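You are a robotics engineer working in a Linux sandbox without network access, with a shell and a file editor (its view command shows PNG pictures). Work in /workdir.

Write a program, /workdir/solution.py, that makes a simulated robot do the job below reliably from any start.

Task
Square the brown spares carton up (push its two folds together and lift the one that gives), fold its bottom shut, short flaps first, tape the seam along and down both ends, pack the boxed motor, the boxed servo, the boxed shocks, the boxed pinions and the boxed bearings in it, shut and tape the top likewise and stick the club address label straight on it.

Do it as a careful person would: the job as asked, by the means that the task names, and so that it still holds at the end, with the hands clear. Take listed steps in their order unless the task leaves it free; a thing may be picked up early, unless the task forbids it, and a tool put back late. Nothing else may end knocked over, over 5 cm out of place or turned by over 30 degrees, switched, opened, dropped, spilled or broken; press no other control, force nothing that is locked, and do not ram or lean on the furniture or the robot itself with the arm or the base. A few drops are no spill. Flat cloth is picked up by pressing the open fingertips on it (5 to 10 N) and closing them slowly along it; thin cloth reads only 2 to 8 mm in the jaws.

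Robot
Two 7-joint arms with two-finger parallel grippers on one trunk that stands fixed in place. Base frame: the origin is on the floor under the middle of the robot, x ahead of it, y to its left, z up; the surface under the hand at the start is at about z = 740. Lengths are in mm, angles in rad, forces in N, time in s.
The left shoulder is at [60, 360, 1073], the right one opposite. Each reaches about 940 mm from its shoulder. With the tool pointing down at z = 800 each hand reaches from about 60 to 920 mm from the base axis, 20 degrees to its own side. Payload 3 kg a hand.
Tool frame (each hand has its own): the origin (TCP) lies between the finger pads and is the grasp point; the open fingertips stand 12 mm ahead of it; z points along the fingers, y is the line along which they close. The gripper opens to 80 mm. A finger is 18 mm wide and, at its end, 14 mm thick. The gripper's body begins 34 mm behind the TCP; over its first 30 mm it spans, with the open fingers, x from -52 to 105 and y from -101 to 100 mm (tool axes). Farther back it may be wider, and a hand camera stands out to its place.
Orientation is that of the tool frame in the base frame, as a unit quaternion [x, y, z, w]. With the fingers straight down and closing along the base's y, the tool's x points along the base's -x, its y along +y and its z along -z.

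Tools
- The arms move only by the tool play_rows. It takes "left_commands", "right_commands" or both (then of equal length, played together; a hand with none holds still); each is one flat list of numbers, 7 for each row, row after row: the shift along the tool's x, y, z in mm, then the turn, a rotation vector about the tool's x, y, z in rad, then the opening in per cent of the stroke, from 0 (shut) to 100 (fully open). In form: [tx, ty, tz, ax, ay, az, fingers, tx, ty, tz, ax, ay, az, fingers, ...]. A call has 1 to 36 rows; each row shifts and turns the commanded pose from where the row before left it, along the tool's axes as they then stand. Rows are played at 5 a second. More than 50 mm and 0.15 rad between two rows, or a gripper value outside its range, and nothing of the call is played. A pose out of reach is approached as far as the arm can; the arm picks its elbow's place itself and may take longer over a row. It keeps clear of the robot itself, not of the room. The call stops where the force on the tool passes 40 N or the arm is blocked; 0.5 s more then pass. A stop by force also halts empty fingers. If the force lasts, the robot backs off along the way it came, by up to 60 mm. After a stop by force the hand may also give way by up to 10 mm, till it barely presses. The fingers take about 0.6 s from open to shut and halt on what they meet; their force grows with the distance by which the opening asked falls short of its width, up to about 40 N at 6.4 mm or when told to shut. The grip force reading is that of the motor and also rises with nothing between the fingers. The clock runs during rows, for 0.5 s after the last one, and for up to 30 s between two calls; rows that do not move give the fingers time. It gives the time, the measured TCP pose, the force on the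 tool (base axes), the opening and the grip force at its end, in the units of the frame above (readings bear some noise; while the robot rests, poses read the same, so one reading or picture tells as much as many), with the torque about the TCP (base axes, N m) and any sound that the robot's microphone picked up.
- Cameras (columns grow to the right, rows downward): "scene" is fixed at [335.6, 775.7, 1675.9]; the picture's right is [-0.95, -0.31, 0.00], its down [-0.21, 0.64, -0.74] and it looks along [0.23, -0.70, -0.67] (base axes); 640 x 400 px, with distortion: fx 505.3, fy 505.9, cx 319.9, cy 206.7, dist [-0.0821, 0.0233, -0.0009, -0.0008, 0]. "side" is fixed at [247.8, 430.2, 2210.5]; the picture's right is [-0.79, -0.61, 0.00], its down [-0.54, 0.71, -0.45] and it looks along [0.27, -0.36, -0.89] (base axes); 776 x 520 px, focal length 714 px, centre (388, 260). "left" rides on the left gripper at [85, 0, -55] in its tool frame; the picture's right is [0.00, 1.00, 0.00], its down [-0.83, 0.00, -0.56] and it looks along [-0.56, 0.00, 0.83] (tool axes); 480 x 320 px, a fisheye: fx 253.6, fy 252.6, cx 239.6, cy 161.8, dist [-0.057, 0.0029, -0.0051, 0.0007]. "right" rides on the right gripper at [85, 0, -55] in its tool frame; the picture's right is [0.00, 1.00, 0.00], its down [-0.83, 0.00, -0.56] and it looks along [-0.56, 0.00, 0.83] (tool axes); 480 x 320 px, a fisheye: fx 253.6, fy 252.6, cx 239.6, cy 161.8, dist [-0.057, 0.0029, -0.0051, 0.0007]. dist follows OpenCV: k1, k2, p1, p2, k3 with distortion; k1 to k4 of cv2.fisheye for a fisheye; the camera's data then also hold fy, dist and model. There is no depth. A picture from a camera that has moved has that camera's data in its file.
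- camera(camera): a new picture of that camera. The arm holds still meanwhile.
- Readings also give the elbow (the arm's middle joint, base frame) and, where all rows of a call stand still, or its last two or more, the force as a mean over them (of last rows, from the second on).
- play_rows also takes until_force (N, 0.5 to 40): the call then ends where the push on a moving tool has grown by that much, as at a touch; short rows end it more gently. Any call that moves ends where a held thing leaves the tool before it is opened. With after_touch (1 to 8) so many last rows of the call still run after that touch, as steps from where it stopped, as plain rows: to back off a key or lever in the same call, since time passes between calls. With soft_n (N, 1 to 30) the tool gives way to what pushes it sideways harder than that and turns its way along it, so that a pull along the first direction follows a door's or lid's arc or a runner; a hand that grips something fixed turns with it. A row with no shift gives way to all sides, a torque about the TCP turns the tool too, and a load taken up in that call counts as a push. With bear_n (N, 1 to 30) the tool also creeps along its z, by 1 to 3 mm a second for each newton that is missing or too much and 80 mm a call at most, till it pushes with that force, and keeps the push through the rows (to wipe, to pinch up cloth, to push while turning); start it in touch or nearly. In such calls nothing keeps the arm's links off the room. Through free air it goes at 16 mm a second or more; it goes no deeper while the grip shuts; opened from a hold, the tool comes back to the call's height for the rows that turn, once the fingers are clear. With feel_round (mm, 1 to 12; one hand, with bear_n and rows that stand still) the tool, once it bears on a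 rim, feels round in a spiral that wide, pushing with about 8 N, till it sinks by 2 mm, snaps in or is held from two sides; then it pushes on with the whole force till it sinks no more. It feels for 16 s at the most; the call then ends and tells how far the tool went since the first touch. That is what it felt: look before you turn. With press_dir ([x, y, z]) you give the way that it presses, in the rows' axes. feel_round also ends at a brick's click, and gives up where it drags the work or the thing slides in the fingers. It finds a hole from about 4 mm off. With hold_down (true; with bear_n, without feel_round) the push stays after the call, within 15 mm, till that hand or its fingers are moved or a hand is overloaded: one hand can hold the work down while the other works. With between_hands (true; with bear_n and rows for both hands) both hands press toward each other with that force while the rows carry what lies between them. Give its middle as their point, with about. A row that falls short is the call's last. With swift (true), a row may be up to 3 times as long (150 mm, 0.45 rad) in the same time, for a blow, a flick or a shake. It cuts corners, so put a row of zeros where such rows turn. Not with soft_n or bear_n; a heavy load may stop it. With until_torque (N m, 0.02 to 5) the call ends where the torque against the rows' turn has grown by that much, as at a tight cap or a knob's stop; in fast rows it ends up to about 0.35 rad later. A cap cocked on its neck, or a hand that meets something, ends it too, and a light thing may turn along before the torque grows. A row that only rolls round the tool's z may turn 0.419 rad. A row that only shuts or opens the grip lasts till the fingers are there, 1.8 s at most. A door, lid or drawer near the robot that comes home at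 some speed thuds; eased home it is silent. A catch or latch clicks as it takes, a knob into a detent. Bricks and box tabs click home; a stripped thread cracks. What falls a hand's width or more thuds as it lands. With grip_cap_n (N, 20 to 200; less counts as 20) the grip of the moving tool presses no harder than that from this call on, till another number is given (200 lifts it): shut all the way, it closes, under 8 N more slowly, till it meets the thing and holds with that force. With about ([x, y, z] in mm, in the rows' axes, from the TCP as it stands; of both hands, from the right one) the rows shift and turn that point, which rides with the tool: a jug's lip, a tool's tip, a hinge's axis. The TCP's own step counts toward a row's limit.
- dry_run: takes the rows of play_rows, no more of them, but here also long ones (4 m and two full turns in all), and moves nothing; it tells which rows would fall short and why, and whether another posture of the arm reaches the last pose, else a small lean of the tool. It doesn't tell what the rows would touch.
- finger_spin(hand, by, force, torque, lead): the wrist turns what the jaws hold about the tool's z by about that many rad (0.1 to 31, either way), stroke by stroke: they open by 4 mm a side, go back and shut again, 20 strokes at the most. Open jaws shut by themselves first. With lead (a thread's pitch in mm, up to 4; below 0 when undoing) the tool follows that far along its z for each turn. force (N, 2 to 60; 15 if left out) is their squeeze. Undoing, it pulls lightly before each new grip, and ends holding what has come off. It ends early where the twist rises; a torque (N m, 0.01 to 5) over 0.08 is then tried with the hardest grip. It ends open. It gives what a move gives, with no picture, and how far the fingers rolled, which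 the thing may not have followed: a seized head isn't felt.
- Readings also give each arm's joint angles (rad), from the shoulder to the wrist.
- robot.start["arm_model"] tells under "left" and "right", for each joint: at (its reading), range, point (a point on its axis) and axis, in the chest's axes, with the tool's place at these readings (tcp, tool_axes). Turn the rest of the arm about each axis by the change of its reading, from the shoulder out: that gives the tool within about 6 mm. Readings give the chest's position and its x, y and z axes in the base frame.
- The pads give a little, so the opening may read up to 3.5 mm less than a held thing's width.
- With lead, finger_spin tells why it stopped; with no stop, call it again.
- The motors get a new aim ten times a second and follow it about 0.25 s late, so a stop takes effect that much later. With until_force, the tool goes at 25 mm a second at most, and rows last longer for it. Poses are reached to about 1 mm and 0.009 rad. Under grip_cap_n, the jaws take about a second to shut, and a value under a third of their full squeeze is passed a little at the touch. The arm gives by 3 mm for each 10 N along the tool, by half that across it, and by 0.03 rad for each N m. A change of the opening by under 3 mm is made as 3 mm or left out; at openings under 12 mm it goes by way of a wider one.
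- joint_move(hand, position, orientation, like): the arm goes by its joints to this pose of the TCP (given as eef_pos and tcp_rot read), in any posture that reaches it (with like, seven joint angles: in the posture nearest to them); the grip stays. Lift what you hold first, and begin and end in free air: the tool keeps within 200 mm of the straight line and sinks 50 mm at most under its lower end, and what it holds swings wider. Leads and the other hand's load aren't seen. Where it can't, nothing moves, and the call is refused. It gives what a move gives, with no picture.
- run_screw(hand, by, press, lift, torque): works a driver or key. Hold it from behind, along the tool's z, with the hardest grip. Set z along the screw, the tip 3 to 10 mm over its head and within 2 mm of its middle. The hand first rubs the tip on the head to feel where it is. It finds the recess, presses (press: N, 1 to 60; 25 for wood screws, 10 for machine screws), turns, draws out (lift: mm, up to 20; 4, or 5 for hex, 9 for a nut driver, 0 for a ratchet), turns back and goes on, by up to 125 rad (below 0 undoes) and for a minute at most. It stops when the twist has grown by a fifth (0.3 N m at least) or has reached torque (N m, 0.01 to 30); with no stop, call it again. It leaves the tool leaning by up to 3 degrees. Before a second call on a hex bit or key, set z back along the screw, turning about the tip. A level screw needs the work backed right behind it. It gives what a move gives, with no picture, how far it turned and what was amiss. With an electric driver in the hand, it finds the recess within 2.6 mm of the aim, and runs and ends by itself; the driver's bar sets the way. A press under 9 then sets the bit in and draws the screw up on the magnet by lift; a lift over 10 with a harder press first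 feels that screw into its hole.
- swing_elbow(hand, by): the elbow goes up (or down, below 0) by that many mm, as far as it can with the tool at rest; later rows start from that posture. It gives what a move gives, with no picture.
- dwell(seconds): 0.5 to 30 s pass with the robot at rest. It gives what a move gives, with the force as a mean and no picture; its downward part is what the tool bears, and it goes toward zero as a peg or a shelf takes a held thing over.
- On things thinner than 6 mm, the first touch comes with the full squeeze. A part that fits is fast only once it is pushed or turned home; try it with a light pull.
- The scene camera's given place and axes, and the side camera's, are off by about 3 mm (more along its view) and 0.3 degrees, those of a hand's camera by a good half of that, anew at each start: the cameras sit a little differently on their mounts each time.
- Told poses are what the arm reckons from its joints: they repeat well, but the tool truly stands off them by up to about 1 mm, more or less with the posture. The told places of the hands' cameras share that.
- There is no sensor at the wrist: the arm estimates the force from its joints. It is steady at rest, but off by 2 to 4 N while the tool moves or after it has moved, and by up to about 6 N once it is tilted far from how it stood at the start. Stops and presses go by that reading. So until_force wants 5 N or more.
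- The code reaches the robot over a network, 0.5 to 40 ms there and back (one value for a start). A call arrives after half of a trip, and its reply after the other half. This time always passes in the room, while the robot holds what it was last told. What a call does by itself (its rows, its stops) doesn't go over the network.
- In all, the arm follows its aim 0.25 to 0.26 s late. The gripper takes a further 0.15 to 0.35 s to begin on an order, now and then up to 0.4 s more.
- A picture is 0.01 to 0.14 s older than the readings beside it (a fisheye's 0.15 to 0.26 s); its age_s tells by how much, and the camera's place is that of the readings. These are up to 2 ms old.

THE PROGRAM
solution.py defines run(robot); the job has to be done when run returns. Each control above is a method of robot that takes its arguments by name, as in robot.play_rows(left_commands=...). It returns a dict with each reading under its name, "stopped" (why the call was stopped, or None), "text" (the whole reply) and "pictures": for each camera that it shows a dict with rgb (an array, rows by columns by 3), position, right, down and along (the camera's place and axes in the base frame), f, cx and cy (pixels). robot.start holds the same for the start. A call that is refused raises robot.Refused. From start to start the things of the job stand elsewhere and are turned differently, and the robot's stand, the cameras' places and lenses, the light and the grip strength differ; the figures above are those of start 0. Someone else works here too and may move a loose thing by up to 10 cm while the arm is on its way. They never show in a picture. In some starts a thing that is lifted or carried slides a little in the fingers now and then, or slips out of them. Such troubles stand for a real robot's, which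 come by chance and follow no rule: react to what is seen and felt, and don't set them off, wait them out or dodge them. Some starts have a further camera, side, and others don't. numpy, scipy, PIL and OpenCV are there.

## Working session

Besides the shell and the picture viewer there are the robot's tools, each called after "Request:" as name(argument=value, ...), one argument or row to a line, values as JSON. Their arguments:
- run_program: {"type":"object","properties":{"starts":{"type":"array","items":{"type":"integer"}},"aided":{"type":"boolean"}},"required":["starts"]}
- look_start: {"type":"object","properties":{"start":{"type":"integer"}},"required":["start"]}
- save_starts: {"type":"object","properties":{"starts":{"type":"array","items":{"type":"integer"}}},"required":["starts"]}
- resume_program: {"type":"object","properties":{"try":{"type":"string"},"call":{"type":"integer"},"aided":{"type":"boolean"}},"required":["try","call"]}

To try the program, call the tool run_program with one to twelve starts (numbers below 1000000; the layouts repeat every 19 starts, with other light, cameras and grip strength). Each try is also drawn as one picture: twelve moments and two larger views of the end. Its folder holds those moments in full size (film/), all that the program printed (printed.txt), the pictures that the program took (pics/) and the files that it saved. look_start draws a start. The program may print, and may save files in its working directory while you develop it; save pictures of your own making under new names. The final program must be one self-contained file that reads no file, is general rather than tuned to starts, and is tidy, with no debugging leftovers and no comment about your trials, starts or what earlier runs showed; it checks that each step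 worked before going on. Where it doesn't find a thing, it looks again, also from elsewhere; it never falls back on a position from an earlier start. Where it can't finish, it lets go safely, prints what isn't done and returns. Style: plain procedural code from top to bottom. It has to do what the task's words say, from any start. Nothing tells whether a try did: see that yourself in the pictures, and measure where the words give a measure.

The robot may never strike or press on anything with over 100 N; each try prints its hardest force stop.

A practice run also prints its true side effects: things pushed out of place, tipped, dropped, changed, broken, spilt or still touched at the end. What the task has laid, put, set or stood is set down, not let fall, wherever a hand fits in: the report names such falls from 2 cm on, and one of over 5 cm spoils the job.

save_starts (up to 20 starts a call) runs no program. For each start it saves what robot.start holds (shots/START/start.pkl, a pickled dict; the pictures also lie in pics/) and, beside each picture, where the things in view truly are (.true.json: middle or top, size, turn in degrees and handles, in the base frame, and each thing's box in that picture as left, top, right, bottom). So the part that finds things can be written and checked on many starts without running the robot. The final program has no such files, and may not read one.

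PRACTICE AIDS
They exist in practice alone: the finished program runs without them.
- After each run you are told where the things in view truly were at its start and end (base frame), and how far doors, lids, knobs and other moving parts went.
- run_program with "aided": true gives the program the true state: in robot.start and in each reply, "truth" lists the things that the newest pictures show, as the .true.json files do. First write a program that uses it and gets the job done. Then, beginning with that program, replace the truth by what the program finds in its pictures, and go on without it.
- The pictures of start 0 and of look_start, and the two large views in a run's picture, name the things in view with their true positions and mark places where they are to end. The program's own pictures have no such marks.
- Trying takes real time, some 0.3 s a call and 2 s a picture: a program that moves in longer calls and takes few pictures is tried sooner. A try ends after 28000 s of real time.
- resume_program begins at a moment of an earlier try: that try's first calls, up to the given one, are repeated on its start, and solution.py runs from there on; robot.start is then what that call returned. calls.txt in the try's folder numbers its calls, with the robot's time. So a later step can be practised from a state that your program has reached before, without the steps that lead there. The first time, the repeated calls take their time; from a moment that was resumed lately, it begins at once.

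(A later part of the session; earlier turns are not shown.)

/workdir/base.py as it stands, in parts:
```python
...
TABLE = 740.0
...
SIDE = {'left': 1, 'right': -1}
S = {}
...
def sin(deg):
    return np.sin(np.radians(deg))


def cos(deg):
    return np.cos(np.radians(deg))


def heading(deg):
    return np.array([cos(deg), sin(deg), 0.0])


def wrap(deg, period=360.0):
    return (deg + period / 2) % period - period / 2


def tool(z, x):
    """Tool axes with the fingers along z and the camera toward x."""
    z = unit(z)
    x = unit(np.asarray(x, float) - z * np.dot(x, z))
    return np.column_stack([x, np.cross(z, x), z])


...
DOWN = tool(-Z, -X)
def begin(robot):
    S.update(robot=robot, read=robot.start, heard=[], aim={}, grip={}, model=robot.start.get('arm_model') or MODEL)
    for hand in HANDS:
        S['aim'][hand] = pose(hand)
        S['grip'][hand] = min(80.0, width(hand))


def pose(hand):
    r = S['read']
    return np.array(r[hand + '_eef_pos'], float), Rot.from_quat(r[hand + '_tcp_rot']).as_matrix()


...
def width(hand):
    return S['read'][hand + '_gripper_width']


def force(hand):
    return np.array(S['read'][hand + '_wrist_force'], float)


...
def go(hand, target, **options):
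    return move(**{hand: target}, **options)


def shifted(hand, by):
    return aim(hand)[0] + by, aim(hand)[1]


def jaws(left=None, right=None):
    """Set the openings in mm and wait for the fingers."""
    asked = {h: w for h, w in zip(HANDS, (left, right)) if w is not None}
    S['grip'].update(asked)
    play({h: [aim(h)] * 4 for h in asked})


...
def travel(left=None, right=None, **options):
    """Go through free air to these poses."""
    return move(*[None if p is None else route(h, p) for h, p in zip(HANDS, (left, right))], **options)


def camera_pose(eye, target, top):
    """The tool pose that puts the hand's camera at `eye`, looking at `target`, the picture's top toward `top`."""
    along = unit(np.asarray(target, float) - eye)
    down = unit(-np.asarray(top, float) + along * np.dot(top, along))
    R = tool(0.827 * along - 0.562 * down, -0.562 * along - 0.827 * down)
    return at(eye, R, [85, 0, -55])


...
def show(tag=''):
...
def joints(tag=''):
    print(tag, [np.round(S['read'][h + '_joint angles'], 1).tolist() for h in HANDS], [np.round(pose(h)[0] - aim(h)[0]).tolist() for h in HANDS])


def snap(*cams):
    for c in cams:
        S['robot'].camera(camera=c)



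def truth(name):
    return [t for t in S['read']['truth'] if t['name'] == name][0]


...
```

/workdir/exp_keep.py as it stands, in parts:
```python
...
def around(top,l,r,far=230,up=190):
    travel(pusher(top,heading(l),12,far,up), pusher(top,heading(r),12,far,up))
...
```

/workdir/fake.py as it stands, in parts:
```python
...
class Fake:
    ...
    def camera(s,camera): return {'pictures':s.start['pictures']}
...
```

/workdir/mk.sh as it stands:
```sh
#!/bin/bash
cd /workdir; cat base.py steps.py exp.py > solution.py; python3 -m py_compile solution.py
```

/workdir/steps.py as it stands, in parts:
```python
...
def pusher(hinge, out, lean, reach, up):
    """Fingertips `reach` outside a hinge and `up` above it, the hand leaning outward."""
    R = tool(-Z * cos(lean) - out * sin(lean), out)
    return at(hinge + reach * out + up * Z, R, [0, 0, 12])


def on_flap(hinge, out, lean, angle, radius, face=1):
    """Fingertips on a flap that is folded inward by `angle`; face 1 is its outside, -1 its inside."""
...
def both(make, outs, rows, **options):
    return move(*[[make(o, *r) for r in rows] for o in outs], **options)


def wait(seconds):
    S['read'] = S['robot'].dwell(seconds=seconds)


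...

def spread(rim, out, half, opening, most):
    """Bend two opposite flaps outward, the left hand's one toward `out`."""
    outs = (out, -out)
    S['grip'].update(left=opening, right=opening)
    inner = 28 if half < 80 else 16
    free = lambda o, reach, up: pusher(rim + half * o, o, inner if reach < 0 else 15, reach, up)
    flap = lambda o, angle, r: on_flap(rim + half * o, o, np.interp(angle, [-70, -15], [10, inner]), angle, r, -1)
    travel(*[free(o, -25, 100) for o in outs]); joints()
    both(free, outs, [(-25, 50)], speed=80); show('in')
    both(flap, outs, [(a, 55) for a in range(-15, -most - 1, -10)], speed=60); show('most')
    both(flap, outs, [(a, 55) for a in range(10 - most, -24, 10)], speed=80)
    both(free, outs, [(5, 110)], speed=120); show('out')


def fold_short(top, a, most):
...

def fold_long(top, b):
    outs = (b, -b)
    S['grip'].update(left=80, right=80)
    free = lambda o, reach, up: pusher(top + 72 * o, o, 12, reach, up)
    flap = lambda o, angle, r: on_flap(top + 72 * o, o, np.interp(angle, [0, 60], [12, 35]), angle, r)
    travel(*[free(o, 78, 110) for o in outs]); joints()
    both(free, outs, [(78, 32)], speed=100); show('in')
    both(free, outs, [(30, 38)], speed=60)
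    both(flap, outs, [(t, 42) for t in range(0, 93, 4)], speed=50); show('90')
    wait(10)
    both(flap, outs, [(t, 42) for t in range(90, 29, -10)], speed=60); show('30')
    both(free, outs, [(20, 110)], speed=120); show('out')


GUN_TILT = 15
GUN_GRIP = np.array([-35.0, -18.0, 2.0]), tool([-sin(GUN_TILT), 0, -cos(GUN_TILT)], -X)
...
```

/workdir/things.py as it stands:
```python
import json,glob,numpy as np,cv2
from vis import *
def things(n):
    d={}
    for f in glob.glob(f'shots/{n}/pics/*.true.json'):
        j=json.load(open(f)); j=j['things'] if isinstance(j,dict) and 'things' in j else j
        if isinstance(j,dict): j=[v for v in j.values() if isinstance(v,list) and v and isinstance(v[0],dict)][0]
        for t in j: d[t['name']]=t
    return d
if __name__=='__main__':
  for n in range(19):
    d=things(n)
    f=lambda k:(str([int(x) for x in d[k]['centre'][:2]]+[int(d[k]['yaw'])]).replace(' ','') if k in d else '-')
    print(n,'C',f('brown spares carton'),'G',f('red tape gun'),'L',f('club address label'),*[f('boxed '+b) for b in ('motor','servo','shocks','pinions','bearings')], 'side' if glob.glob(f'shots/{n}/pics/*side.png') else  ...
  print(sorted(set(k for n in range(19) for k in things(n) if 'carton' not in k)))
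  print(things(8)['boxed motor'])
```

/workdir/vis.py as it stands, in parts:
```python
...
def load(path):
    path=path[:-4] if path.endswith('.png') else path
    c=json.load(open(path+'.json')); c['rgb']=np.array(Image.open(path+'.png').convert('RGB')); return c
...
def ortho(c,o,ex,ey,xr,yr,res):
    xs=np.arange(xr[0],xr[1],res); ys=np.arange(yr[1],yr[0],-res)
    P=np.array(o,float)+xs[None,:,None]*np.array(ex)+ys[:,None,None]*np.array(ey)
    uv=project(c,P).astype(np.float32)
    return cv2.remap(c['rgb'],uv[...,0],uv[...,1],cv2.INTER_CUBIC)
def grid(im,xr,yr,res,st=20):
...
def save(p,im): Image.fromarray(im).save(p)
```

View /workdir/v/a.png

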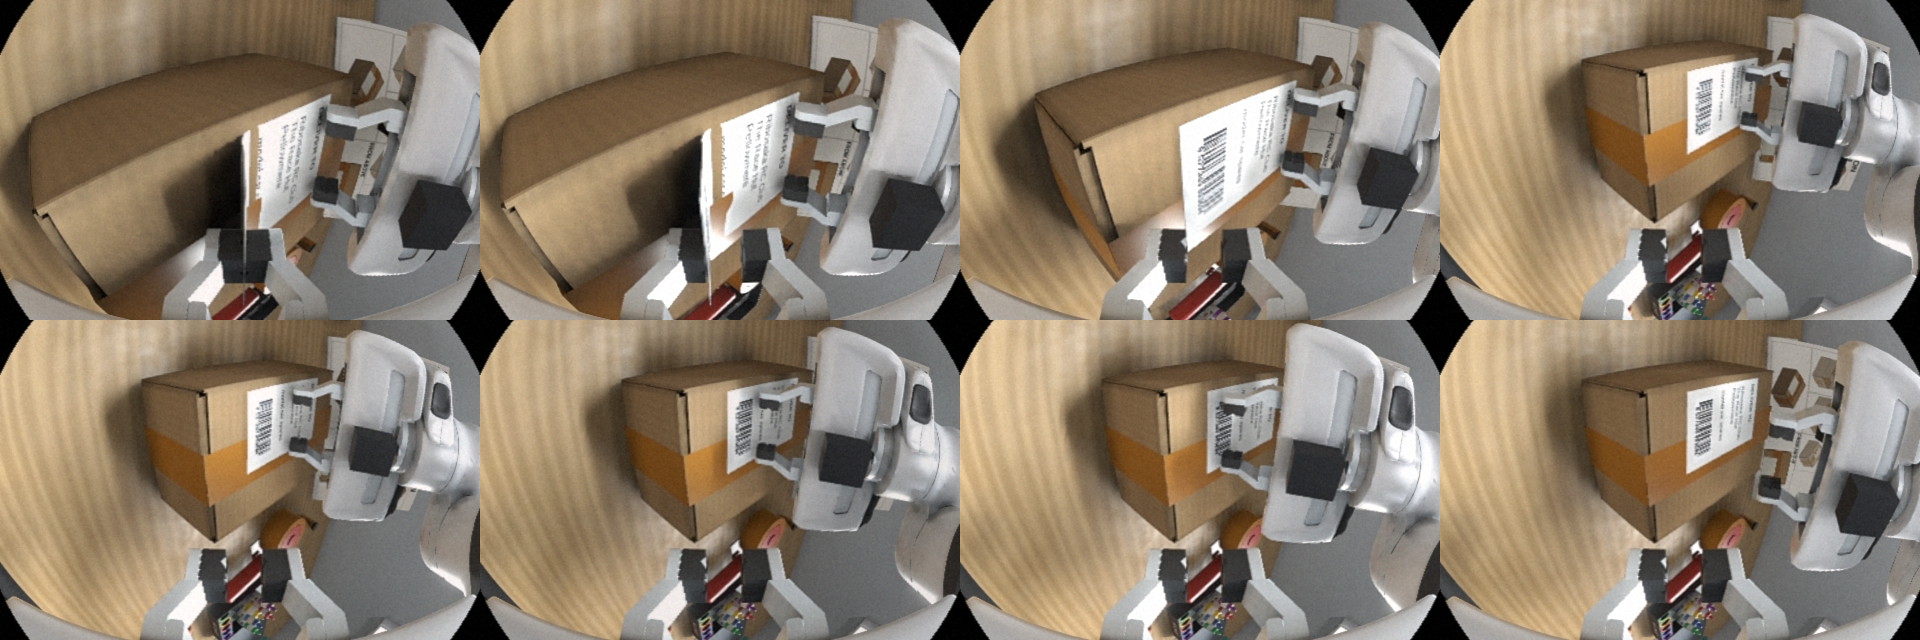

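```bash
cd /workdir
cp exp.py exp_label.py; sed -n '/^STAGE/,$p' runs/058_start8/solution.py; sed -n '/^STAGE/,$p' runs/047_start8/solution.py; sed -n '/^STAGE/,$p' runs/025_start8/solution.py; python3 things.py
```

```text
STAGE=0
FAKE=False
def lab(tag):
    snap('right'); wait(.5)
    t=[t for t in S['read'].get('truth',[]) if not FAKE and t['name']=='club address label']
    print(tag, t and (t[0]['centre'],t[0]['yaw'],t[0]['tilt'],t[0]['size']), width('left'), np.round(force('left')), S['heard']); S['heard']=[]
def run(robot):
    begin(robot)
    top=np.array([572,-91,843.])
    c=np.array([848,153,815.]); f=heading(1); pitch=45
    R=tool(f*cos(pitch)-Z*sin(pitch),np.cross(Z,f))
    tips=lambda d,up: at(c+(d-57)*f+up*Z,R,[0,0,12])
    S['grip'].update(left=40,right=80)
    travel(right=pusher(np.array([680,-150,843]),-Y,10,0,200))
    travel(left=tips(-40,120),right=camera_pose(np.array([770,-80,920.]),[790,153,830],-Z))
    move(left=[tips(-25,0),tips(19,0)],speed=80); lab('in')
    jaws(left=0); lab('shut')
    move(left=tips(19,15),speed=30); lab('up15')
    move(left=tips(15,40),speed=30); lab('up40')
    move(left=tips(10,80),speed=30); lab('up80')
    move(left=tips(-20,130),speed=30); lab('up130')
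STAGE=0
FAKE=False
def around(top,l,r,far=230,up=190):
    travel(pusher(top,heading(l),12,far,up), pusher(top,heading(r),12,far,up))
def run(robot):
    begin(robot)
    top=np.array([574,-82,843.]); a=X; b=Y
    def now():
        if FAKE: return top
        snap('side'); wait(0.5)
        return np.array([*truth('brown spares carton inside')['top'][:2],843.])
    R=tool(-Z,heading(17)); p=np.array([762,-72,766.])
    S['grip']['right']=60
    travel(right=(p+230*Z,R)); go('right',(p,R),speed=150); jaws(right=0); go('right',(p+230*Z,R))
    R=tool(-Z,heading(-90)); p=np.array([420,-300,766.5])
    travel(right=pusher(top,-Y,12,260,190))
    travel(right=(p+230*Z,R)); go('right',(p+20*Z,R),speed=150);  go('right',(p,R),speed=50); jaws(right=60); go('right',(p+230*Z,R))
    around(top,135,-45)
    spread(top-4*Z,-a,102,60,85)
    around(top,135,-45)
    S['grip'].update(left=80,right=80)
    around(top,90,-90,260)
    for name,hand,c,cam,tilt,h,x,floor in (('motor','left',(483,188),128,0,40,0,744),('servo','left',(553,177),144,0,26,-49,748),
        ('shocks','left',(710,103),34,15,22,47,748),('pinions','left',(419,65),133,0,20,0,784),('bearings','right',(420,-300),-90,0,24,0,804)):
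        R=tool(-Z*cos(tilt)+heading(cam)*sin(tilt),heading(cam)); p=np.array([*c,TABLE+h+2+tilt/10])
        S['grip'][hand]=80
        travel(**{hand:(p+220*Z,R)}); go(hand,(p,R),speed=150); jaws(**{hand:0}); 
        go(hand,(p+230*Z,R)); top=now(); print(name,width(hand),force(hand),top)
        q=top+x*a; q[2]=max(812,floor+h+3)
        travel(**{hand:(q+170*Z,tool(-Z,-a if x>=0 else a))})
        go(hand,shifted(hand,-110*Z),speed=150)
        go(hand,shifted(hand,-60*Z),speed=50); show('low')
        jaws(**{hand:min(80,width(hand)+9)}); print(S['heard']); S['heard']=[]
        go(hand,shifted(hand,170*Z),speed=150); 
        if name=='bearings': snap(hand)
        travel(**{hand:pusher(top,SIDE[hand]*Y,12,260,190)})
    top=now()
    around(top,135,-45)
    fold_short(top,-a,150)
    around(top,135,-45)
    top=now()
    fold_long(top,b)
    snap('side'); show('end')
STAGE=0
FAKE=False
def around(top, left, right, far=170):
    travel(pusher(top, heading(left), 12, far, 120), pusher(top, heading(right), 12, far, 120))
def run(robot):
    begin(robot)
    if STAGE<=0:
        base = np.array([549,-82,740.]); u = heading(-92); v = np.cross(Z,u)
        square_up(base, u)
        mid = base + 74*Z; e = -u
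        end = np.array([540,-80,740+121.5])
        P = flip(mid, e, 104, 90, end, [25,0], -30)
        def up(ps,d): return [(p+d*Z,R) for p,R in ps]
        S['grip'].update(left=50,right=50)
        travel(*up(P(0,145),120)); joints()
        move(*P(0,140),speed=120); joints()
        move(*P(0,99.5),speed=40); show('grip')
        ss=np.linspace(0,1,19)
        path=[up(P(s,99.5),np.interp(s,[0,.3,.6,1],[30,60,50,15])) for s in ss]
        move([p[0] for p in path],[p[1] for p in path],speed=80,spin=.5); show('turned'); joints()
        move(*P(1,99.5),speed=30); show('down')
        move(*P(1,125),speed=60); show('off')
    if STAGE<=1:
        c,yaw = (np.array([540,-80,0.]),-92) if FAKE else box_now()
        c[2]=912; a = heading(yaw+180)
        move(shifted('left',50*a+60*Z),shifted('right',-50*a+60*Z))
        around(c,90,-90,230)
        top=np.array([570,-80,912.])
        turn_carton(c,a,top)
        spread_long(top,Y)
        around(top,135,-45)
        fold_short(top,-X)
        around(top,135,-45)
        fold_long(top,Y)
        snap('side')
0 C [579,-102,-98] G - L [870,179,-86] [764,147,52] [583,72,-121] [799,-30,-124] [690,38,177] [499,125,-94] side
1 C [635,-105,-107] G - L [821,106,-69] [542,87,178] [447,-71,19] [624,132,-9] [626,51,-87] [703,95,158] side
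2 C [654,-77,-65] G - L [853,204,-99] [528,183,-124] [663,193,-178] [735,174,165] [642,82,-119] [776,84,-52] side
3 C [704,-37,-72] G - L [931,237,-117] [558,111,-130] [643,198,-155] [727,207,-70] [810,234,-40] [758,112,106] side
4 C [534,-210,-148] G - L [824,111,-73] [716,96,-164] [504,136,170] [737,-132,163] [615,-50,137] [468,-44,70] side
5 C - G - L [817,186,-97] [590,178,47] [493,48,-78] [732,63,36] [610,102,-93] [410,19,-55] side
6 C [641,-80,-78] G - L [857,144,-88] [519,142,39] [512,43,109] [655,166,-78] [695,87,-89] [634,76,177] side
7 C [607,-143,-76] G - L [816,144,-94] [498,145,-74] [676,45,9] [709,120,-93] [523,13,-152] [799,-31,171] side
8 C [549,-82,-92] G [674,-398,10] L [848,153,-89] [483,188,128] [605,142,-39] [710,103,34] [419,65,-47] [762,-72,-163] side
9 C - G - L [849,87,-89] [610,8,-67] [677,86,-75] [428,19,-86] [787,-48,72] [703,-5,173] side
10 C [553,-124,-63] G [614,-438,10] L [824,118,-69] [727,60,171] [440,106,-46] [598,118,62] [520,60,74] [832,-16,159] side
11 C [520,-183,-107] G - L [836,22,-74] [691,-31,-114] [441,39,172] [717,-211,-28] [598,-18,-13] [811,-107,22] side
12 C [681,-139,-108] G - L [825,138,-87] [520,135,173] [515,45,-65] [425,120,14] [621,33,-18] [711,80,127] side
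13 C [617,10,-54] G [726,-307,7] L [931,213,-77] [679,224,166] [783,115,-28] [833,205,-139] [832,33,174] [507,160,-79] side
14 C [595,-179,-102] G - L [806,46,-87] [651,67,166] [446,-32,-113] [681,-21,115] [583,-11,-76] [759,-115,88] side
15 C - G [649,-368,13] L [802,149,-92] [652,113,-123] [551,191,-69] [409,191,15] [674,-18,155] [706,-174,137] side
16 C [601,-69,-77] G - L [807,199,-101] [566,165,-83] [479,73,162] [441,202,-61] [582,81,-78] [648,80,15] side
17 C [639,-156,-116] G [672,-440,9] L [824,154,-109] [552,57,-169] [427,53,144] [427,147,110] [631,36,55] [816,30,-1] side
18 C - G [713,-347,3] L [871,142,-91] [468,131,0] [573,121,-104] [772,62,-119] [649,137,96] [832,-40,56] side
['blue battery strap', 'boxed bearings', 'boxed motor', 'boxed pinions', 'boxed servo', 'boxed shocks', 'club address label', 'front left buggy wheel', 'gold thumb nut', 'label feeder', 'long stick pack', 'rear left buggy wheel', 'rear right buggy wheel', 'red finned motor clamp', 'red tape gun', 'silver buggy motor', 'yellow capped oil']
{'name': 'boxed motor', 'centre': [483.0, 188.0, 760.0], 'size': [42.0, 62.0, 40.0], 'yaw': 128.0, 'tilt': 0, 'foot_top_z': [740.0, 780.0], 'box': [224, 4, 278, 54]}
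```

```bash
cd /workdir && python3 - <<'E'
s=open('steps.py').read()
s=s.replace("""range(-15, -most - 1, -10)], speed=60); show('most')
""","""range(-15, -most - 1, -10)], speed=60); show('most')
    wait(8)
""")
old=s[s.index("def fold_long"):s.index("GUN_TILT = 15")]
new='''def fold_long(top, b):
    outs = (b, -b)
    S['grip'].update(left=80, right=80)
    free = lambda o, reach, up: pusher(top + 72 * o, o, 30, reach, up)
    flap = lambda o, angle: on_flap(top + 72 * o, o, np.interp(angle, [0, 60], [30, 35]), angle, 44)
    travel(*[free(o, 100, 110) for o in outs]); joints()
    both(free, outs, [(95, -25)], speed=100); show('in')
    both(flap, outs, [(t,) for t in range(-88, 0, 8)], speed=60); show('0')
    both(flap, outs, [(t,) for t in range(0, 93, 4)], speed=50); show('90')
    wait(10)
    both(flap, outs, [(t,) for t in range(90, 19, -10)], speed=60); show('20')
    both(free, outs, [(20, 110)], speed=120); show('out')


'''
s=s.replace(old,new)
s=s.replace("def spread(",'''def around(top, left, right, far=230, up=190):
    travel(pusher(top, heading(left), 12, far, up), pusher(top, heading(right), 12, far, up))


def spread(''')
open('steps.py','w').write(s)
E
cat > exp.py <<'E'
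STAGE=0
FAKE=False
def run(robot):
    begin(robot)
    top=np.array([574,-82,843.]); a=X; b=Y
    def now():
        if FAKE: return top
        snap('side'); wait(0.5)
        return np.array([*truth('brown spares carton inside')['top'][:2],843.])
    R=tool(-Z,heading(17)); p=np.array([762,-72,766.])
    S['grip']['right']=60
    travel(right=(p+230*Z,R)); go('right',(p,R),speed=150); jaws(right=0); go('right',(p+230*Z,R))
    R=tool(-Z,heading(-90)); p=np.array([420,-300,766.5])
    travel(right=pusher(top,-Y,12,260,190))
    travel(right=(p+230*Z,R)); go('right',(p+20*Z,R),speed=150);  go('right',(p,R),speed=50); jaws(right=60); go('right',(p+230*Z,R))
    around(top,90,-90)
    spread(top,b,72,80,125)
    around(top,135,-45)
    spread(top-4*Z,-a,102,60,85)
    around(top,135,-45)
    S['grip'].update(left=80,right=80)
    around(top,90,-90,260)
    for name,hand,c,cam,tilt,h,y,floor in (('motor','left',(483,188),128,0,40,-38,744),('servo','left',(553,177),144,0,26,16,744),
        ('shocks','left',(710,103),214,0,22,16,770),('pinions','left',(419,65),133,0,20,-38,786),('bearings','right',(420,-300),-90,0,24,16,794)):
        R=tool(-Z*cos(tilt)+heading(cam)*sin(tilt),heading(cam)); p=np.array([*c,TABLE+h+3])
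        S['grip'][hand]=80
        travel(**{hand:(p+220*Z,R)}); go(hand,(p,R),speed=150); jaws(**{hand:0}); 
        go(hand,(p+230*Z,R)); top=now(); print(name,width(hand),force(hand),top)
        q=top+y*b; q[2]=max(809,floor+h+5)
        travel(**{hand:(q+170*Z,tool(-Z,SIDE[hand]*b))})
        go(hand,shifted(hand,-110*Z),speed=150)
        go(hand,shifted(hand,-60*Z),speed=50); show('low'); print(pose(hand)[0])
        jaws(**{hand:min(80,width(hand)+9)}); print(S['heard']); S['heard']=[]
        go(hand,shifted(hand,170*Z),speed=150); 
        if name=='bearings': snap(hand)
        travel(**{hand:pusher(top,SIDE[hand]*Y,12,260,190)})
    top=now()
    around(top,135,-45)
    fold_short(top,-a,150)
    around(top,135,-45)
    top=now()
    fold_long(top,b)
    snap('side'); show('end')
E
./mk.sh; python3 fake.py 8 | grep -E "fake|Error"
```

```text
fake time 195.70000000000002 calls 93
```

Request:
resume_program(
  try="042_start8",
  call=118,
  aided=true,
)

```text
start 8: the program ran to its end; ended at 480 s after 109 calls; force stops 0; side effects: boxed servo was let fall 4 cm into its place; picture: runs/061_start8/film.png
truly, at the start (base frame, mm): brown spares carton middle [549.0, -82.0, 742.0], turned -92.0 degrees; boxed motor middle [483.0, 188.0, 760.0], turned 128.0 degrees; brown spares carton inside top [504.0, -81.0, 813.0], turned -92.0 degrees; boxed servo middle [605.0, 142.0, 753.0], turned -39.0 degrees; boxed shocks middle [710.0, 103.0, 751.0], turned 34.0 degrees; boxed pinions middle [419.0, 65.0, 750.0], turned -47.0 degrees; boxed bearings middle [762.0, -72.0, 752.0], turned -163.0 degrees; club address label middle [848.0, 153.0, 815.0], turned -89.0 degrees; brown spares carton back top flap middle [630.0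, -225.0, 751.0], turned to 0.0 degrees (shut 90.0, open 0.0); brown spares carton right top flap middle [625.0, -255.0, 744.0], turned to -0.0 degrees (shut 90.0, open 0.0); brown spares carton back wall middle [544.0, -222.0, 751.0], turned to 178.0 degrees (shut 90.0, open 0.0); brown spares carton right wall middle [543.0, -253.0, 744.0], turned to 2.0 degrees (shut 90.0, open 0.0); red tape gun middle [674.0, -398.0, 769.0], turned 10.0 degrees; brown spares carton front top flap middle [635.0, -85.0, 742.0], turned to 0.0 degrees (shut 90.0, open 0.0); brown spares carton back bottom flap middle [458.0, -219.0, 751.0], turned to 0.0 degrees (shut 90.0, open 0.0); brown spares carton left top flap middle [632.0, -55.0, 748.0], turned to 0.0 degrees (shut 90.0, open 0.0)
truly, at the end (base frame, mm): brown spares carton middle [572.0, -155.0, 792.0], turned 180.0 degrees; boxed motor middle [571.0, -122.0, 765.0], turned 90.0 degrees; brown spares carton inside top [572.0, -83.0, 748.0], turned 180.0 degrees; boxed servo middle [573.0, -68.0, 756.0], turned -90.0 degrees; boxed shocks middle [573.0, -66.0, 780.0], turned -90.0 degrees; boxed pinions middle [572.0, -121.0, 795.0], turned -90.0 degrees; boxed bearings middle [573.0, -66.0, 803.0], turned 90.0 degrees; club address label middle [848.0, 153.0, 815.0], turned -89.0 degrees; brown spares carton back top flap middle [572.0, -35.0, 870.0], turned to 40.6 degrees (shut 90.0, open 0.0); brown spares carton front top flap middle [572.0, -132.0, 870.0], turned to 40.3 degrees (shut 90.0, open 0.0); brown spares carton right top flap middle [506.0, -83.0, 841.0], turned to 87.6 degrees (shut 90.0, open 0.0); brown spares carton left top flap middle [638.0, -84.0, 839.0], turned to 90.0 degrees (shut 90.0, open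 0.0); brown spares carton back wall middle [572.0, -11.0, 792.0], turned to 90.3 degrees (shut 90.0, open 0.0); brown spares carton left wall middle [674.0, -83.0, 792.0], turned to 89.7 degrees (shut 90.0, open 0.0); brown spares carton right wall middle [470.0, -83.0, 792.0], turned to 89.7 degrees (shut 90.0, open 0.0); brown spares carton front bottom flap middle [572.0, -119.0, 742.0], turned to 90.0 degrees (shut 90.0, open 0.0)
truly, parts that move: brown spares carton back top flap turns from 90 (shut) to 0 (open) degrees: 0 at the start, -123 to 90.3 on the way, 40.6 at the end; brown spares carton right top flap turns from 90 (shut) to 0 (open) degrees: -0 at the start, -83.6 to 145.2 on the way, 87.6 at the end; brown spares carton back wall turns from 90 (shut) to 0 (open) degrees: 178 at the start, 90.2 to 178 on the way, 90.3 at the end; brown spares carton right wall turns from 90 (shut) to 0 (open) degrees: 2 at the start, 2 to 89.8 on the way, 89.7 at the end; brown spares carton front top flap turns from 90 (shut) to 0 (open) degrees: 0 at the start, -122.5 to 89.9 on the way, 40.3 at the end; brown spares carton back bottom flap turns from 90 (shut) to 0 (open) degrees: 0 at the start, 0 to 90.1 on the way, 90 at the end; brown spares carton left top flap turns from 90 (shut) to 0 (open) degrees: 0 at the start, -84.5 to 148.9 on the way, 90 at the end; brown spares carton left wall turns from 90 (shut) to 0 (open) degrees: 89.8 at the start, 89.7 to 89.8 on the way, 89.7 at the end
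=90 lw=90 rbf=90 rw=90 | L [ 0  0 -1] R [0 1 0]
[573.  -67.5 808.1]
[]
shocks 65.4 [-0.1 -1.7 -1.3] [573. -83. 843.]
low C[573, -155, 792] y180 t90 I[573, -83, 748] y180 Kbf=90 Ktf=-73 Kw=90 fbf=90 lbf=90 lw=90 rbf=90 rw=90 | L [-1  0  0] R [-1  0  1]
[573.2 -66.5 808.4]
[]
pinions 39.3 [ 0.8 -0.6 -0.9] [573. -83. 843.]
low C[573, -155, 792] y180 t90 I[573, -83, 748] y180 Kbf=90 Kw=90 fbf=90 ftf=-73 lbf=90 lw=90 rbf=90 rw=90 | L [ 0 -1  0] R [0 1 0]
[ 572.5 -120.5  810.2]
[]
bearings 31.4 [-0.3 -1.3 -1.1] [573. -83. 843.]
low C[573, -155, 792] y180 t90 I[573, -83, 748] y180 Kbf=90 Ktf=-73 Kw=90 fbf=90 lbf=90 lw=90 rbf=90 rw=90 | L [0 0 0] R [0 1 1]
[574.1 -66.1 822.6]
[]
 [[-1.5, -0.2, 2.5, 2.2, 0.1, 0.7, 0.8], [-0.1, 1.0, 0.9, 1.1, -0.7, 1.4, -2.5]] [[1.0, 1.0, -1.0], [-0.0, 1.0, -0.0]]
in C[573, -155, 792] y180 t90 I[573, -83, 748] y180 Kw=90 lbf=90 ltf=-49 lw=90 rbf=90 rtf=-48 rw=90 | L [ 0 -1  1] R [1 1 2]
0 C[572, -155, 792] y180 t90 I[572, -83, 748] y180 Ktf=-73 ftf=-73 lbf=90 ltf=-2 lw=90 rbf=90 rtf=1 rw=90 | L [-1 -1 -1] R [4 0 1]
90 C[572, -155, 792] y180 t90 I[573, -83, 748] y180 Ktf=-73 Kw=90 lbf=90 ltf=87 lw=90 rbf=90 rtf=88 rw=90 | L [2 0 5] R [-2 -1  7]
most C[572, -155, 792] y180 t90 I[573, -83, 748] y180 Kbf=90 Kw=90 lbf=90 ltf=149 lw=90 rbf=90 rtf=144 rw=90 | L [3 0 3] R [-3  1  6]
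60 C[572, -155, 792] y180 t90 I[573, -83, 748] y180 Ktf=-73 Kw=90 ftf=-72 ltf=90 lw=90 rbf=90 rtf=88 rw=90 | L [-1  0  0] R [1 0 0]
out C[572, -155, 792] y180 t90 I[573, -83, 748] y180 Ktf=-73 Kw=90 ftf=-72 ltf=90 lw=90 rbf=90 rtf=88 rw=90 | L [ 0 -1  0] R [0 1 0]
 [[-1.0, 1.0, 1.4, 2.2, -0.7, 0.7, -0.7], [-1.3, 0.4, 1.4, 2.3, 0.2, 0.7, -1.6]] [[2.0, -0.0, -3.0], [0.0, 0.0, -1.0]]
in C[572, -155, 792] y180 t90 I[573, -83, 748] y180 Kbf=90 Ktf=-73 Kw=90 fbf=90 ftf=-72 ltf=90 rtf=88 | L [-1 -1  2] R [0 0 1]
0 C[572, -155, 792] y180 t90 I[573, -83, 748] y180 Kbf=90 Ktf=-8 Kw=90 fbf=90 ftf=-8 ltf=90 lw=90 rtf=88 | L [-1  2  0] R [ 1 -4 -1]
90 C[572, -155, 792] y180 t90 I[572, -83, 748] y180 Kbf=90 Ktf=90 Kw=90 fbf=90 ftf=90 ltf=90 lw=90 rtf=90 | L [-1  6  8] R [-1 -6  6]
20 C[572, -155, 792] y180 t90 I[572, -83, 748] y180 Kbf=90 Ktf=41 Kw=90 fbf=90 ftf=40 ltf=90 lw=90 rtf=88 | L [ 0 -1  0] R [-1  0  0]
out C[572, -155, 792] y180 t90 I[572, -83, 748] y180 Kbf=90 Ktf=41 Kw=90 ftf=40 ltf=90 lw=90 rtf=88 rw=90 | L [-1  0  1] R [ 0  0 -1]
end C[572, -155, 792] y180 t90 I[572, -83, 748] y180 Kbf=90 Ktf=41 Kw=90 ftf=40 ltf=90 lw=90 rtf=88 rw=90 | L [-1  0  1] R [ 0  0 -1]
```

```bash
cd /workdir && grep -v '\] \[\[' runs/061*/printed.txt | cut -c1-170 | head -60
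```

```text
in C[574, -154, 792] y-180 t90 I[574, -82, 748] y-180 Ktf=-46 Kw=90 fbf=90 ftf=-46 ltf=0 lw=90 rtf=0 rw=90 | L [-1  0  1] R [-1  0  1]
most C[574, -153, 792] y-180 t90 I[574, -82, 748] y-180 Kbf=90 Ktf=-123 Kw=90 fbf=90 ftf=-122 lbf=90 lw=90 rbf=90 | L [0 0 5] R [1 0 8]
out C[573, -153, 792] y180 t90 I[574, -81, 748] y180 Ktf=-73 Kw=90 fbf=90 ftf=-73 ltf=0 lw=90 rtf=0 rw=90 | L [0 0 1] R [0 0 0]
in C[573, -153, 792] y180 t90 I[574, -81, 748] y180 Ktf=-73 Kw=90 ftf=-73 lbf=90 ltf=0 lw=90 rtf=0 rw=90 | L [ 0 -1  0] R [0 0 0]
most C[573, -154, 792] y-180 t90 I[573, -83, 748] y-180 Ktf=-73 Kw=90 lbf=90 ltf=-84 lw=90 rbf=90 rtf=-83 rw=90 | L [3 1 3] R [-1  0  3]
out C[573, -154, 792] y-180 t90 I[573, -83, 748] y-180 Ktf=-73 Kw=90 ftf=-73 ltf=-49 lw=90 rbf=90 rtf=-48 rw=90 | L [0 0 0] R [1 1 0]
motor 61.8 [-1.  -0.2 -2. ] [573. -83. 843.]
low C[573, -154, 792] y-180 t90 I[573, -83, 748] y-180 Kbf=90 Kw=90 fbf=90 ftf=-73 lbf=90 lw=90 rbf=90 rw=90 | L [ 0 -1 -2] R [ 0  0 -1]
[ 572.9 -121.1  809.2]
[]
servo 55.5 [-1.  -0.9 -1.3] [573. -83. 843.]
low C[573, -154, 792] y-180 t90 I[573, -83, 748] y-180 Kbf=90 Ktf=-73 Kw=90 fbf=90 lbf=90 lw=90 rbf=90 rw=90 | L [ 0  0 -1] R [0 1 0]
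[573.  -67.5 808.1]
[]
shocks 65.4 [-0.1 -1.7 -1.3] [573. -83. 843.]
low C[573, -155, 792] y180 t90 I[573, -83, 748] y180 Kbf=90 Ktf=-73 Kw=90 fbf=90 lbf=90 lw=90 rbf=90 rw=90 | L [-1  0  0] R [-1  0  1]
[573.2 -66.5 808.4]
[]
pinions 39.3 [ 0.8 -0.6 -0.9] [573. -83. 843.]
low C[573, -155, 792] y180 t90 I[573, -83, 748] y180 Kbf=90 Kw=90 fbf=90 ftf=-73 lbf=90 lw=90 rbf=90 rw=90 | L [ 0 -1  0] R [0 1 0]
[ 572.5 -120.5  810.2]
[]
bearings 31.4 [-0.3 -1.3 -1.1] [573. -83. 843.]
low C[573, -155, 792] y180 t90 I[573, -83, 748] y180 Kbf=90 Ktf=-73 Kw=90 fbf=90 lbf=90 lw=90 rbf=90 rw=90 | L [0 0 0] R [0 1 1]
[574.1 -66.1 822.6]
[]
in C[573, -155, 792] y180 t90 I[573, -83, 748] y180 Kw=90 lbf=90 ltf=-49 lw=90 rbf=90 rtf=-48 rw=90 | L [ 0 -1  1] R [1 1 2]
0 C[572, -155, 792] y180 t90 I[572, -83, 748] y180 Ktf=-73 ftf=-73 lbf=90 ltf=-2 lw=90 rbf=90 rtf=1 rw=90 | L [-1 -1 -1] R [4 0 1]
90 C[572, -155, 792] y180 t90 I[573, -83, 748] y180 Ktf=-73 Kw=90 lbf=90 ltf=87 lw=90 rbf=90 rtf=88 rw=90 | L [2 0 5] R [-2 -1  7]
most C[572, -155, 792] y180 t90 I[573, -83, 748] y180 Kbf=90 Kw=90 lbf=90 ltf=149 lw=90 rbf=90 rtf=144 rw=90 | L [3 0 3] R [-3  1  6]
60 C[572, -155, 792] y180 t90 I[573, -83, 748] y180 Ktf=-73 Kw=90 ftf=-72 ltf=90 lw=90 rbf=90 rtf=88 rw=90 | L [-1  0  0] R [1 0 0]
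out C[572, -155, 792] y180 t90 I[573, -83, 748] y180 Ktf=-73 Kw=90 ftf=-72 ltf=90 lw=90 rbf=90 rtf=88 rw=90 | L [ 0 -1  0] R [0 1 0]
in C[572, -155, 792] y180 t90 I[573, -83, 748] y180 Kbf=90 Ktf=-73 Kw=90 fbf=90 ftf=-72 ltf=90 rtf=88 | L [-1 -1  2] R [0 0 1]
0 C[572, -155, 792] y180 t90 I[573, -83, 748] y180 Kbf=90 Ktf=-8 Kw=90 fbf=90 ftf=-8 ltf=90 lw=90 rtf=88 | L [-1  2  0] R [ 1 -4 -1]
90 C[572, -155, 792] y180 t90 I[572, -83, 748] y180 Kbf=90 Ktf=90 Kw=90 fbf=90 ftf=90 ltf=90 lw=90 rtf=90 | L [-1  6  8] R [-1 -6  6]
20 C[572, -155, 792] y180 t90 I[572, -83, 748] y180 Kbf=90 Ktf=41 Kw=90 fbf=90 ftf=40 ltf=90 lw=90 rtf=88 | L [ 0 -1  0] R [-1  0  0]
out C[572, -155, 792] y180 t90 I[572, -83, 748] y180 Kbf=90 Ktf=41 Kw=90 ftf=40 ltf=90 lw=90 rtf=88 rw=90 | L [-1  0  1] R [ 0  0 -1]
end C[572, -155, 792] y180 t90 I[572, -83, 748] y180 Kbf=90 Ktf=41 Kw=90 ftf=40 ltf=90 lw=90 rtf=88 rw=90 | L [-1  0  1] R [ 0  0 -1]
```

```bash
cd /workdir && cp exp.py exp_pack.py
python3 - <<'E'
from vis import *
ims=[]
for n in (0,3,4,11,13,15):
    c=load(f'shots/{n}/pics/000_scene.png')
    xr=(200,1050);yr=(-650,550)
    ims.append(np.rot90(grid(ortho(c,[0,0,745],[1,0,0],[0,1,0],xr,yr,2),xr,yr,2,100)))
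save('v/a.png',np.vstack([np.hstack(ims[:3]),np.hstack(ims[3:])]))
E
```

```text
(no output)
```

View /workdir/v/a.png

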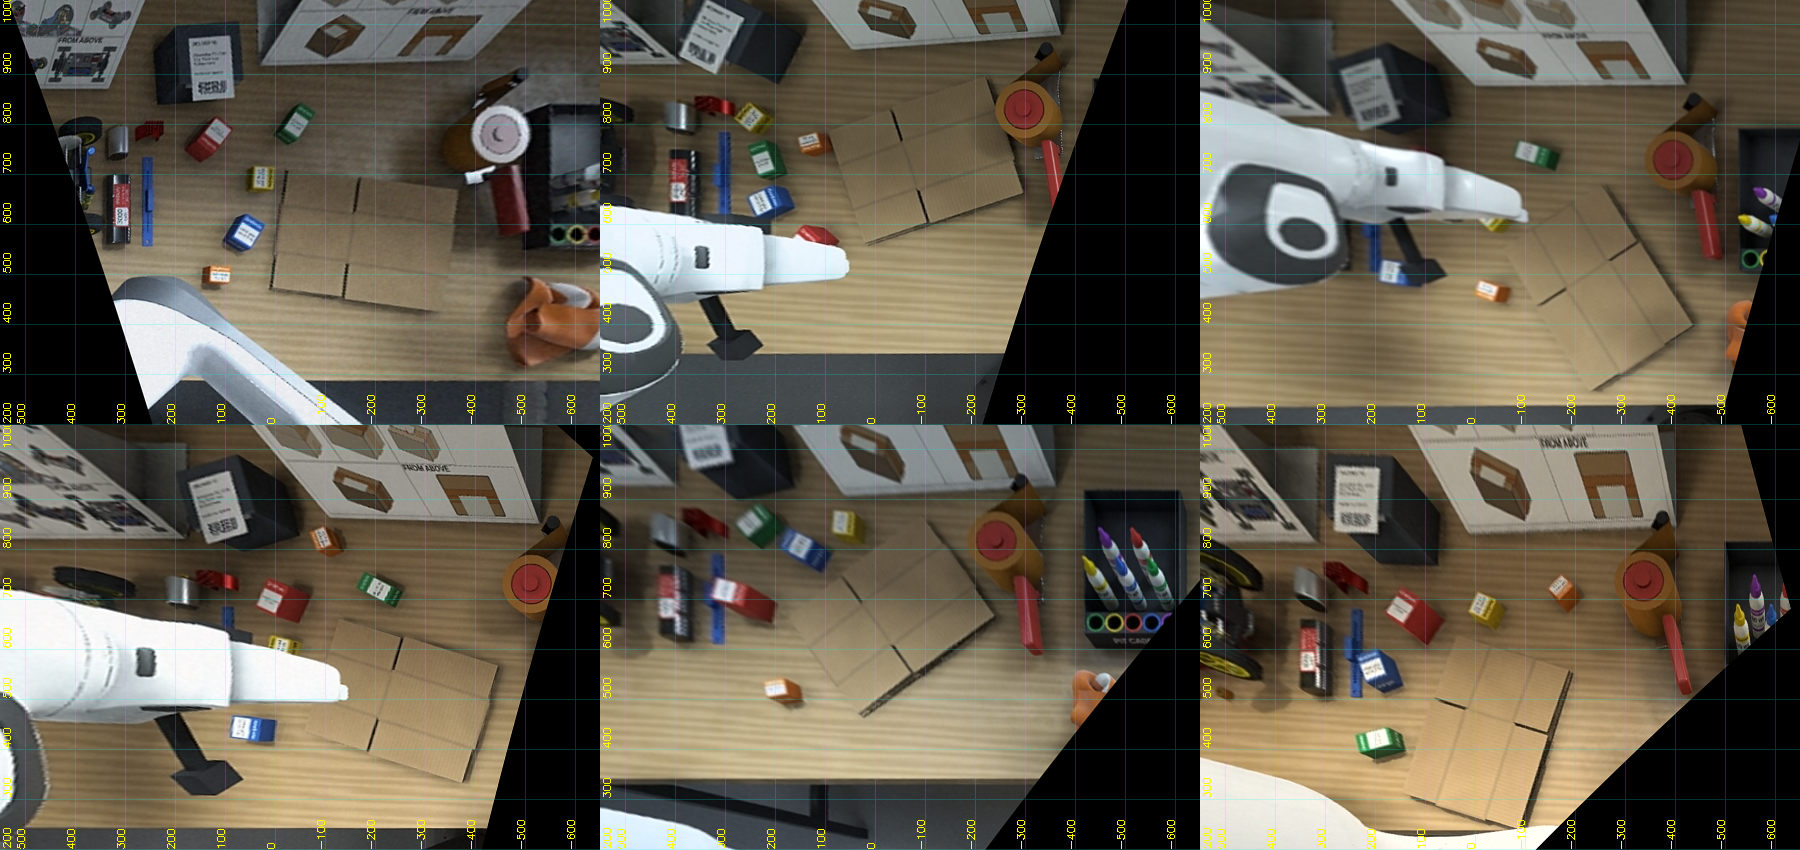

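```bash
cd /workdir && python3 - <<'E'
from vis import *
from things import things
import os
ims=[]
for n in range(19):
    d=things(n); L=d['label feeder']['centre'] if 'label feeder' in d else d['club address label']['centre']
    p=f'shots/{n}/pics/000_side.png'
    c=load(p if os.path.exists(p) else f'shots/{n}/pics/000_scene.png')
    xr=(L[0]-400,L[0]+20);yr=(L[1]-720,L[1]-400)
    im=np.rot90(ortho(c,[0,0,770],[1,0,0],[0,1,0],xr,yr,1.6)).copy()[:260,:200]; cv2.putText(im,str(n),(2,14),0,.5,(255,255,0),1)
    ims.append(im)
ims+= [ims[0]*0]*2
save('v/a.png',np.vstack([np.hstack(ims[i:i+7]) for i in (0,7,14)]))
print(os.listdir('shots'))
E
```

```text
['3', '8', '5', '17', '9', '2', '11', '13', '6', '14', '7', '0', '10', '18', '15', '12', '16', '4', '1']
```

View /workdir/v/a.png

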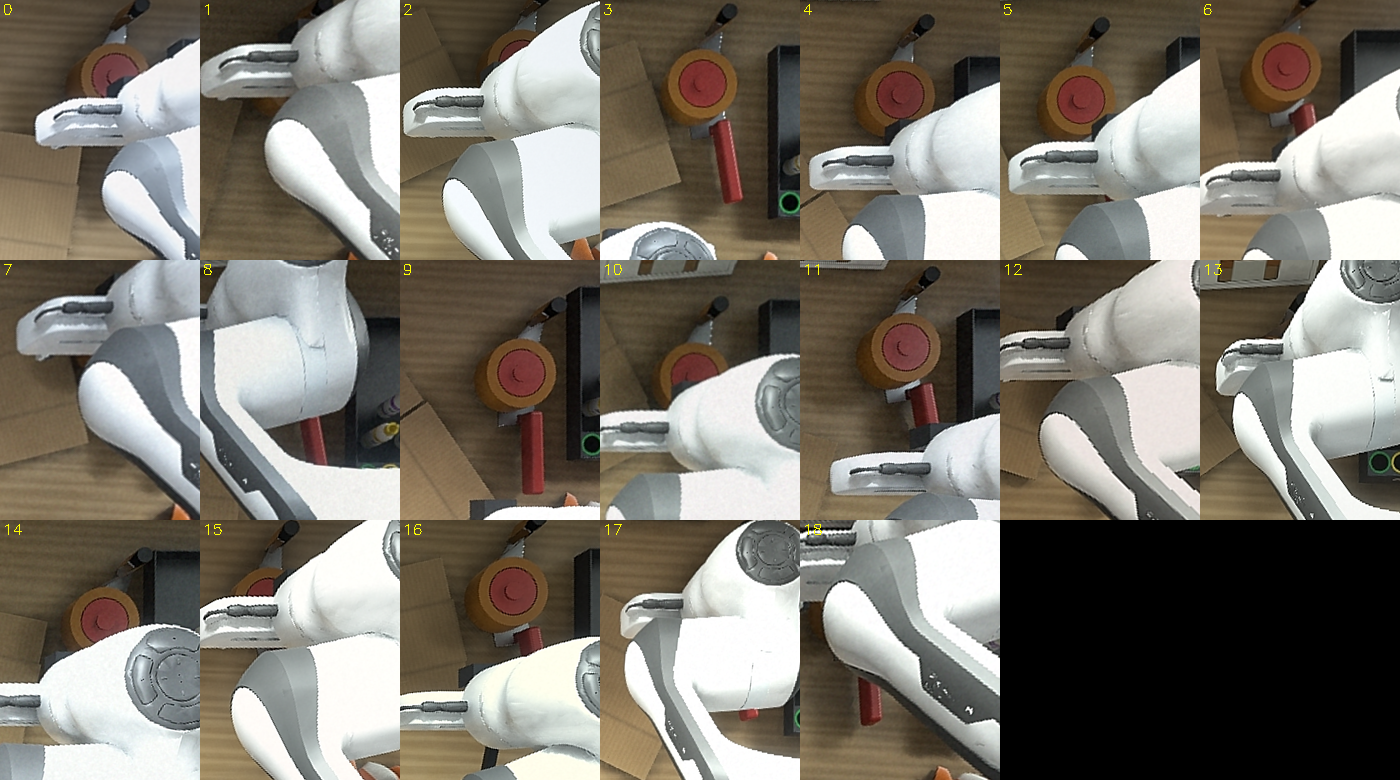

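```bash
cd /workdir && cat > exp.py <<'E'
STAGE=0
FAKE=False
import pickle
def run(robot):
    begin(robot)
    T={}; P={}
    def pic(tag,hand):
        P[tag]=robot.camera(camera=hand)['pictures'][hand]; wait(.5)
        if not FAKE:
            for t in S['read']['truth']: T[t['name']]=t
    S['grip'].update(left=80,right=80)
    travel(camera_pose(np.array([600,230,1280.]),[600,80,740],Y),camera_pose(np.array([600,-380,1280.]),[600,-230,740],-Y))
    pic('L','left'); pic('R','right')
    travel(camera_pose(np.array([520,330,1280.]),[560,330,740],-X),camera_pose(np.array([600,-170,1200.]),[600,-70,740],-Y))
    pic('L2','left'); pic('R2','right')
    if FAKE: T={'brown spares carton':dict(centre=[600,-100,0],yaw=-90),'red tape gun':dict(centre=[700,-400,0],yaw=0),'club address label':dict(centre=[900,200,0],yaw=-90)}
    t=T['brown spares carton']; c=np.array(t['centre'])+70*heading(t['yaw']); c[2]=TABLE
    travel(right=camera_pose(c+[-20,0,360],c+[50,0,0],-X)); pic('flat','right')
    c=np.array(T['red tape gun']['centre'],float)
    travel(right=(c+[-40,-18,200],DOWN)); pic('gun','right')
    travel(right=(np.array([450,-450,1100.]),DOWN))
    c=np.array(T['club address label']['centre'],float)
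    travel(left=camera_pose(c+[-130,0,220],c+[20,0,0],-X)); pic('label','left')
    for name in ('motor','servo','shocks','pinions','bearings'):
        t=T.get('boxed '+name)
        if not t: continue
        cam=wrap(t['yaw']-130,180)+130
        p=np.array([*t['centre'][:2],920.])
        try:
            travel(left=(p,tool(-Z,heading(cam)))); pic(name,'left')
        except Failed: pass
    if not FAKE: pickle.dump((T,P),open('data.pkl','wb'))
E
./mk.sh; python3 fake.py 8 | grep -E "fake|Error"
```

```text
   [fake] call 9 [] right margin 0.00 J2 miss 635 [-0.1  1.7 -0.   0.1  0.   1.  -0.1]
   [fake] call 11 [] right margin 0.00 J2 miss 565 [ 0.3  1.7  0.1  0.1 -1.4  2.9 -1.2]
   [fake] call 12 [] left margin 0.00 J2 miss 765 [-0.   1.7  1.1  0.3 -1.8  0.4  0.7]
fake time 27.1 calls 13
```

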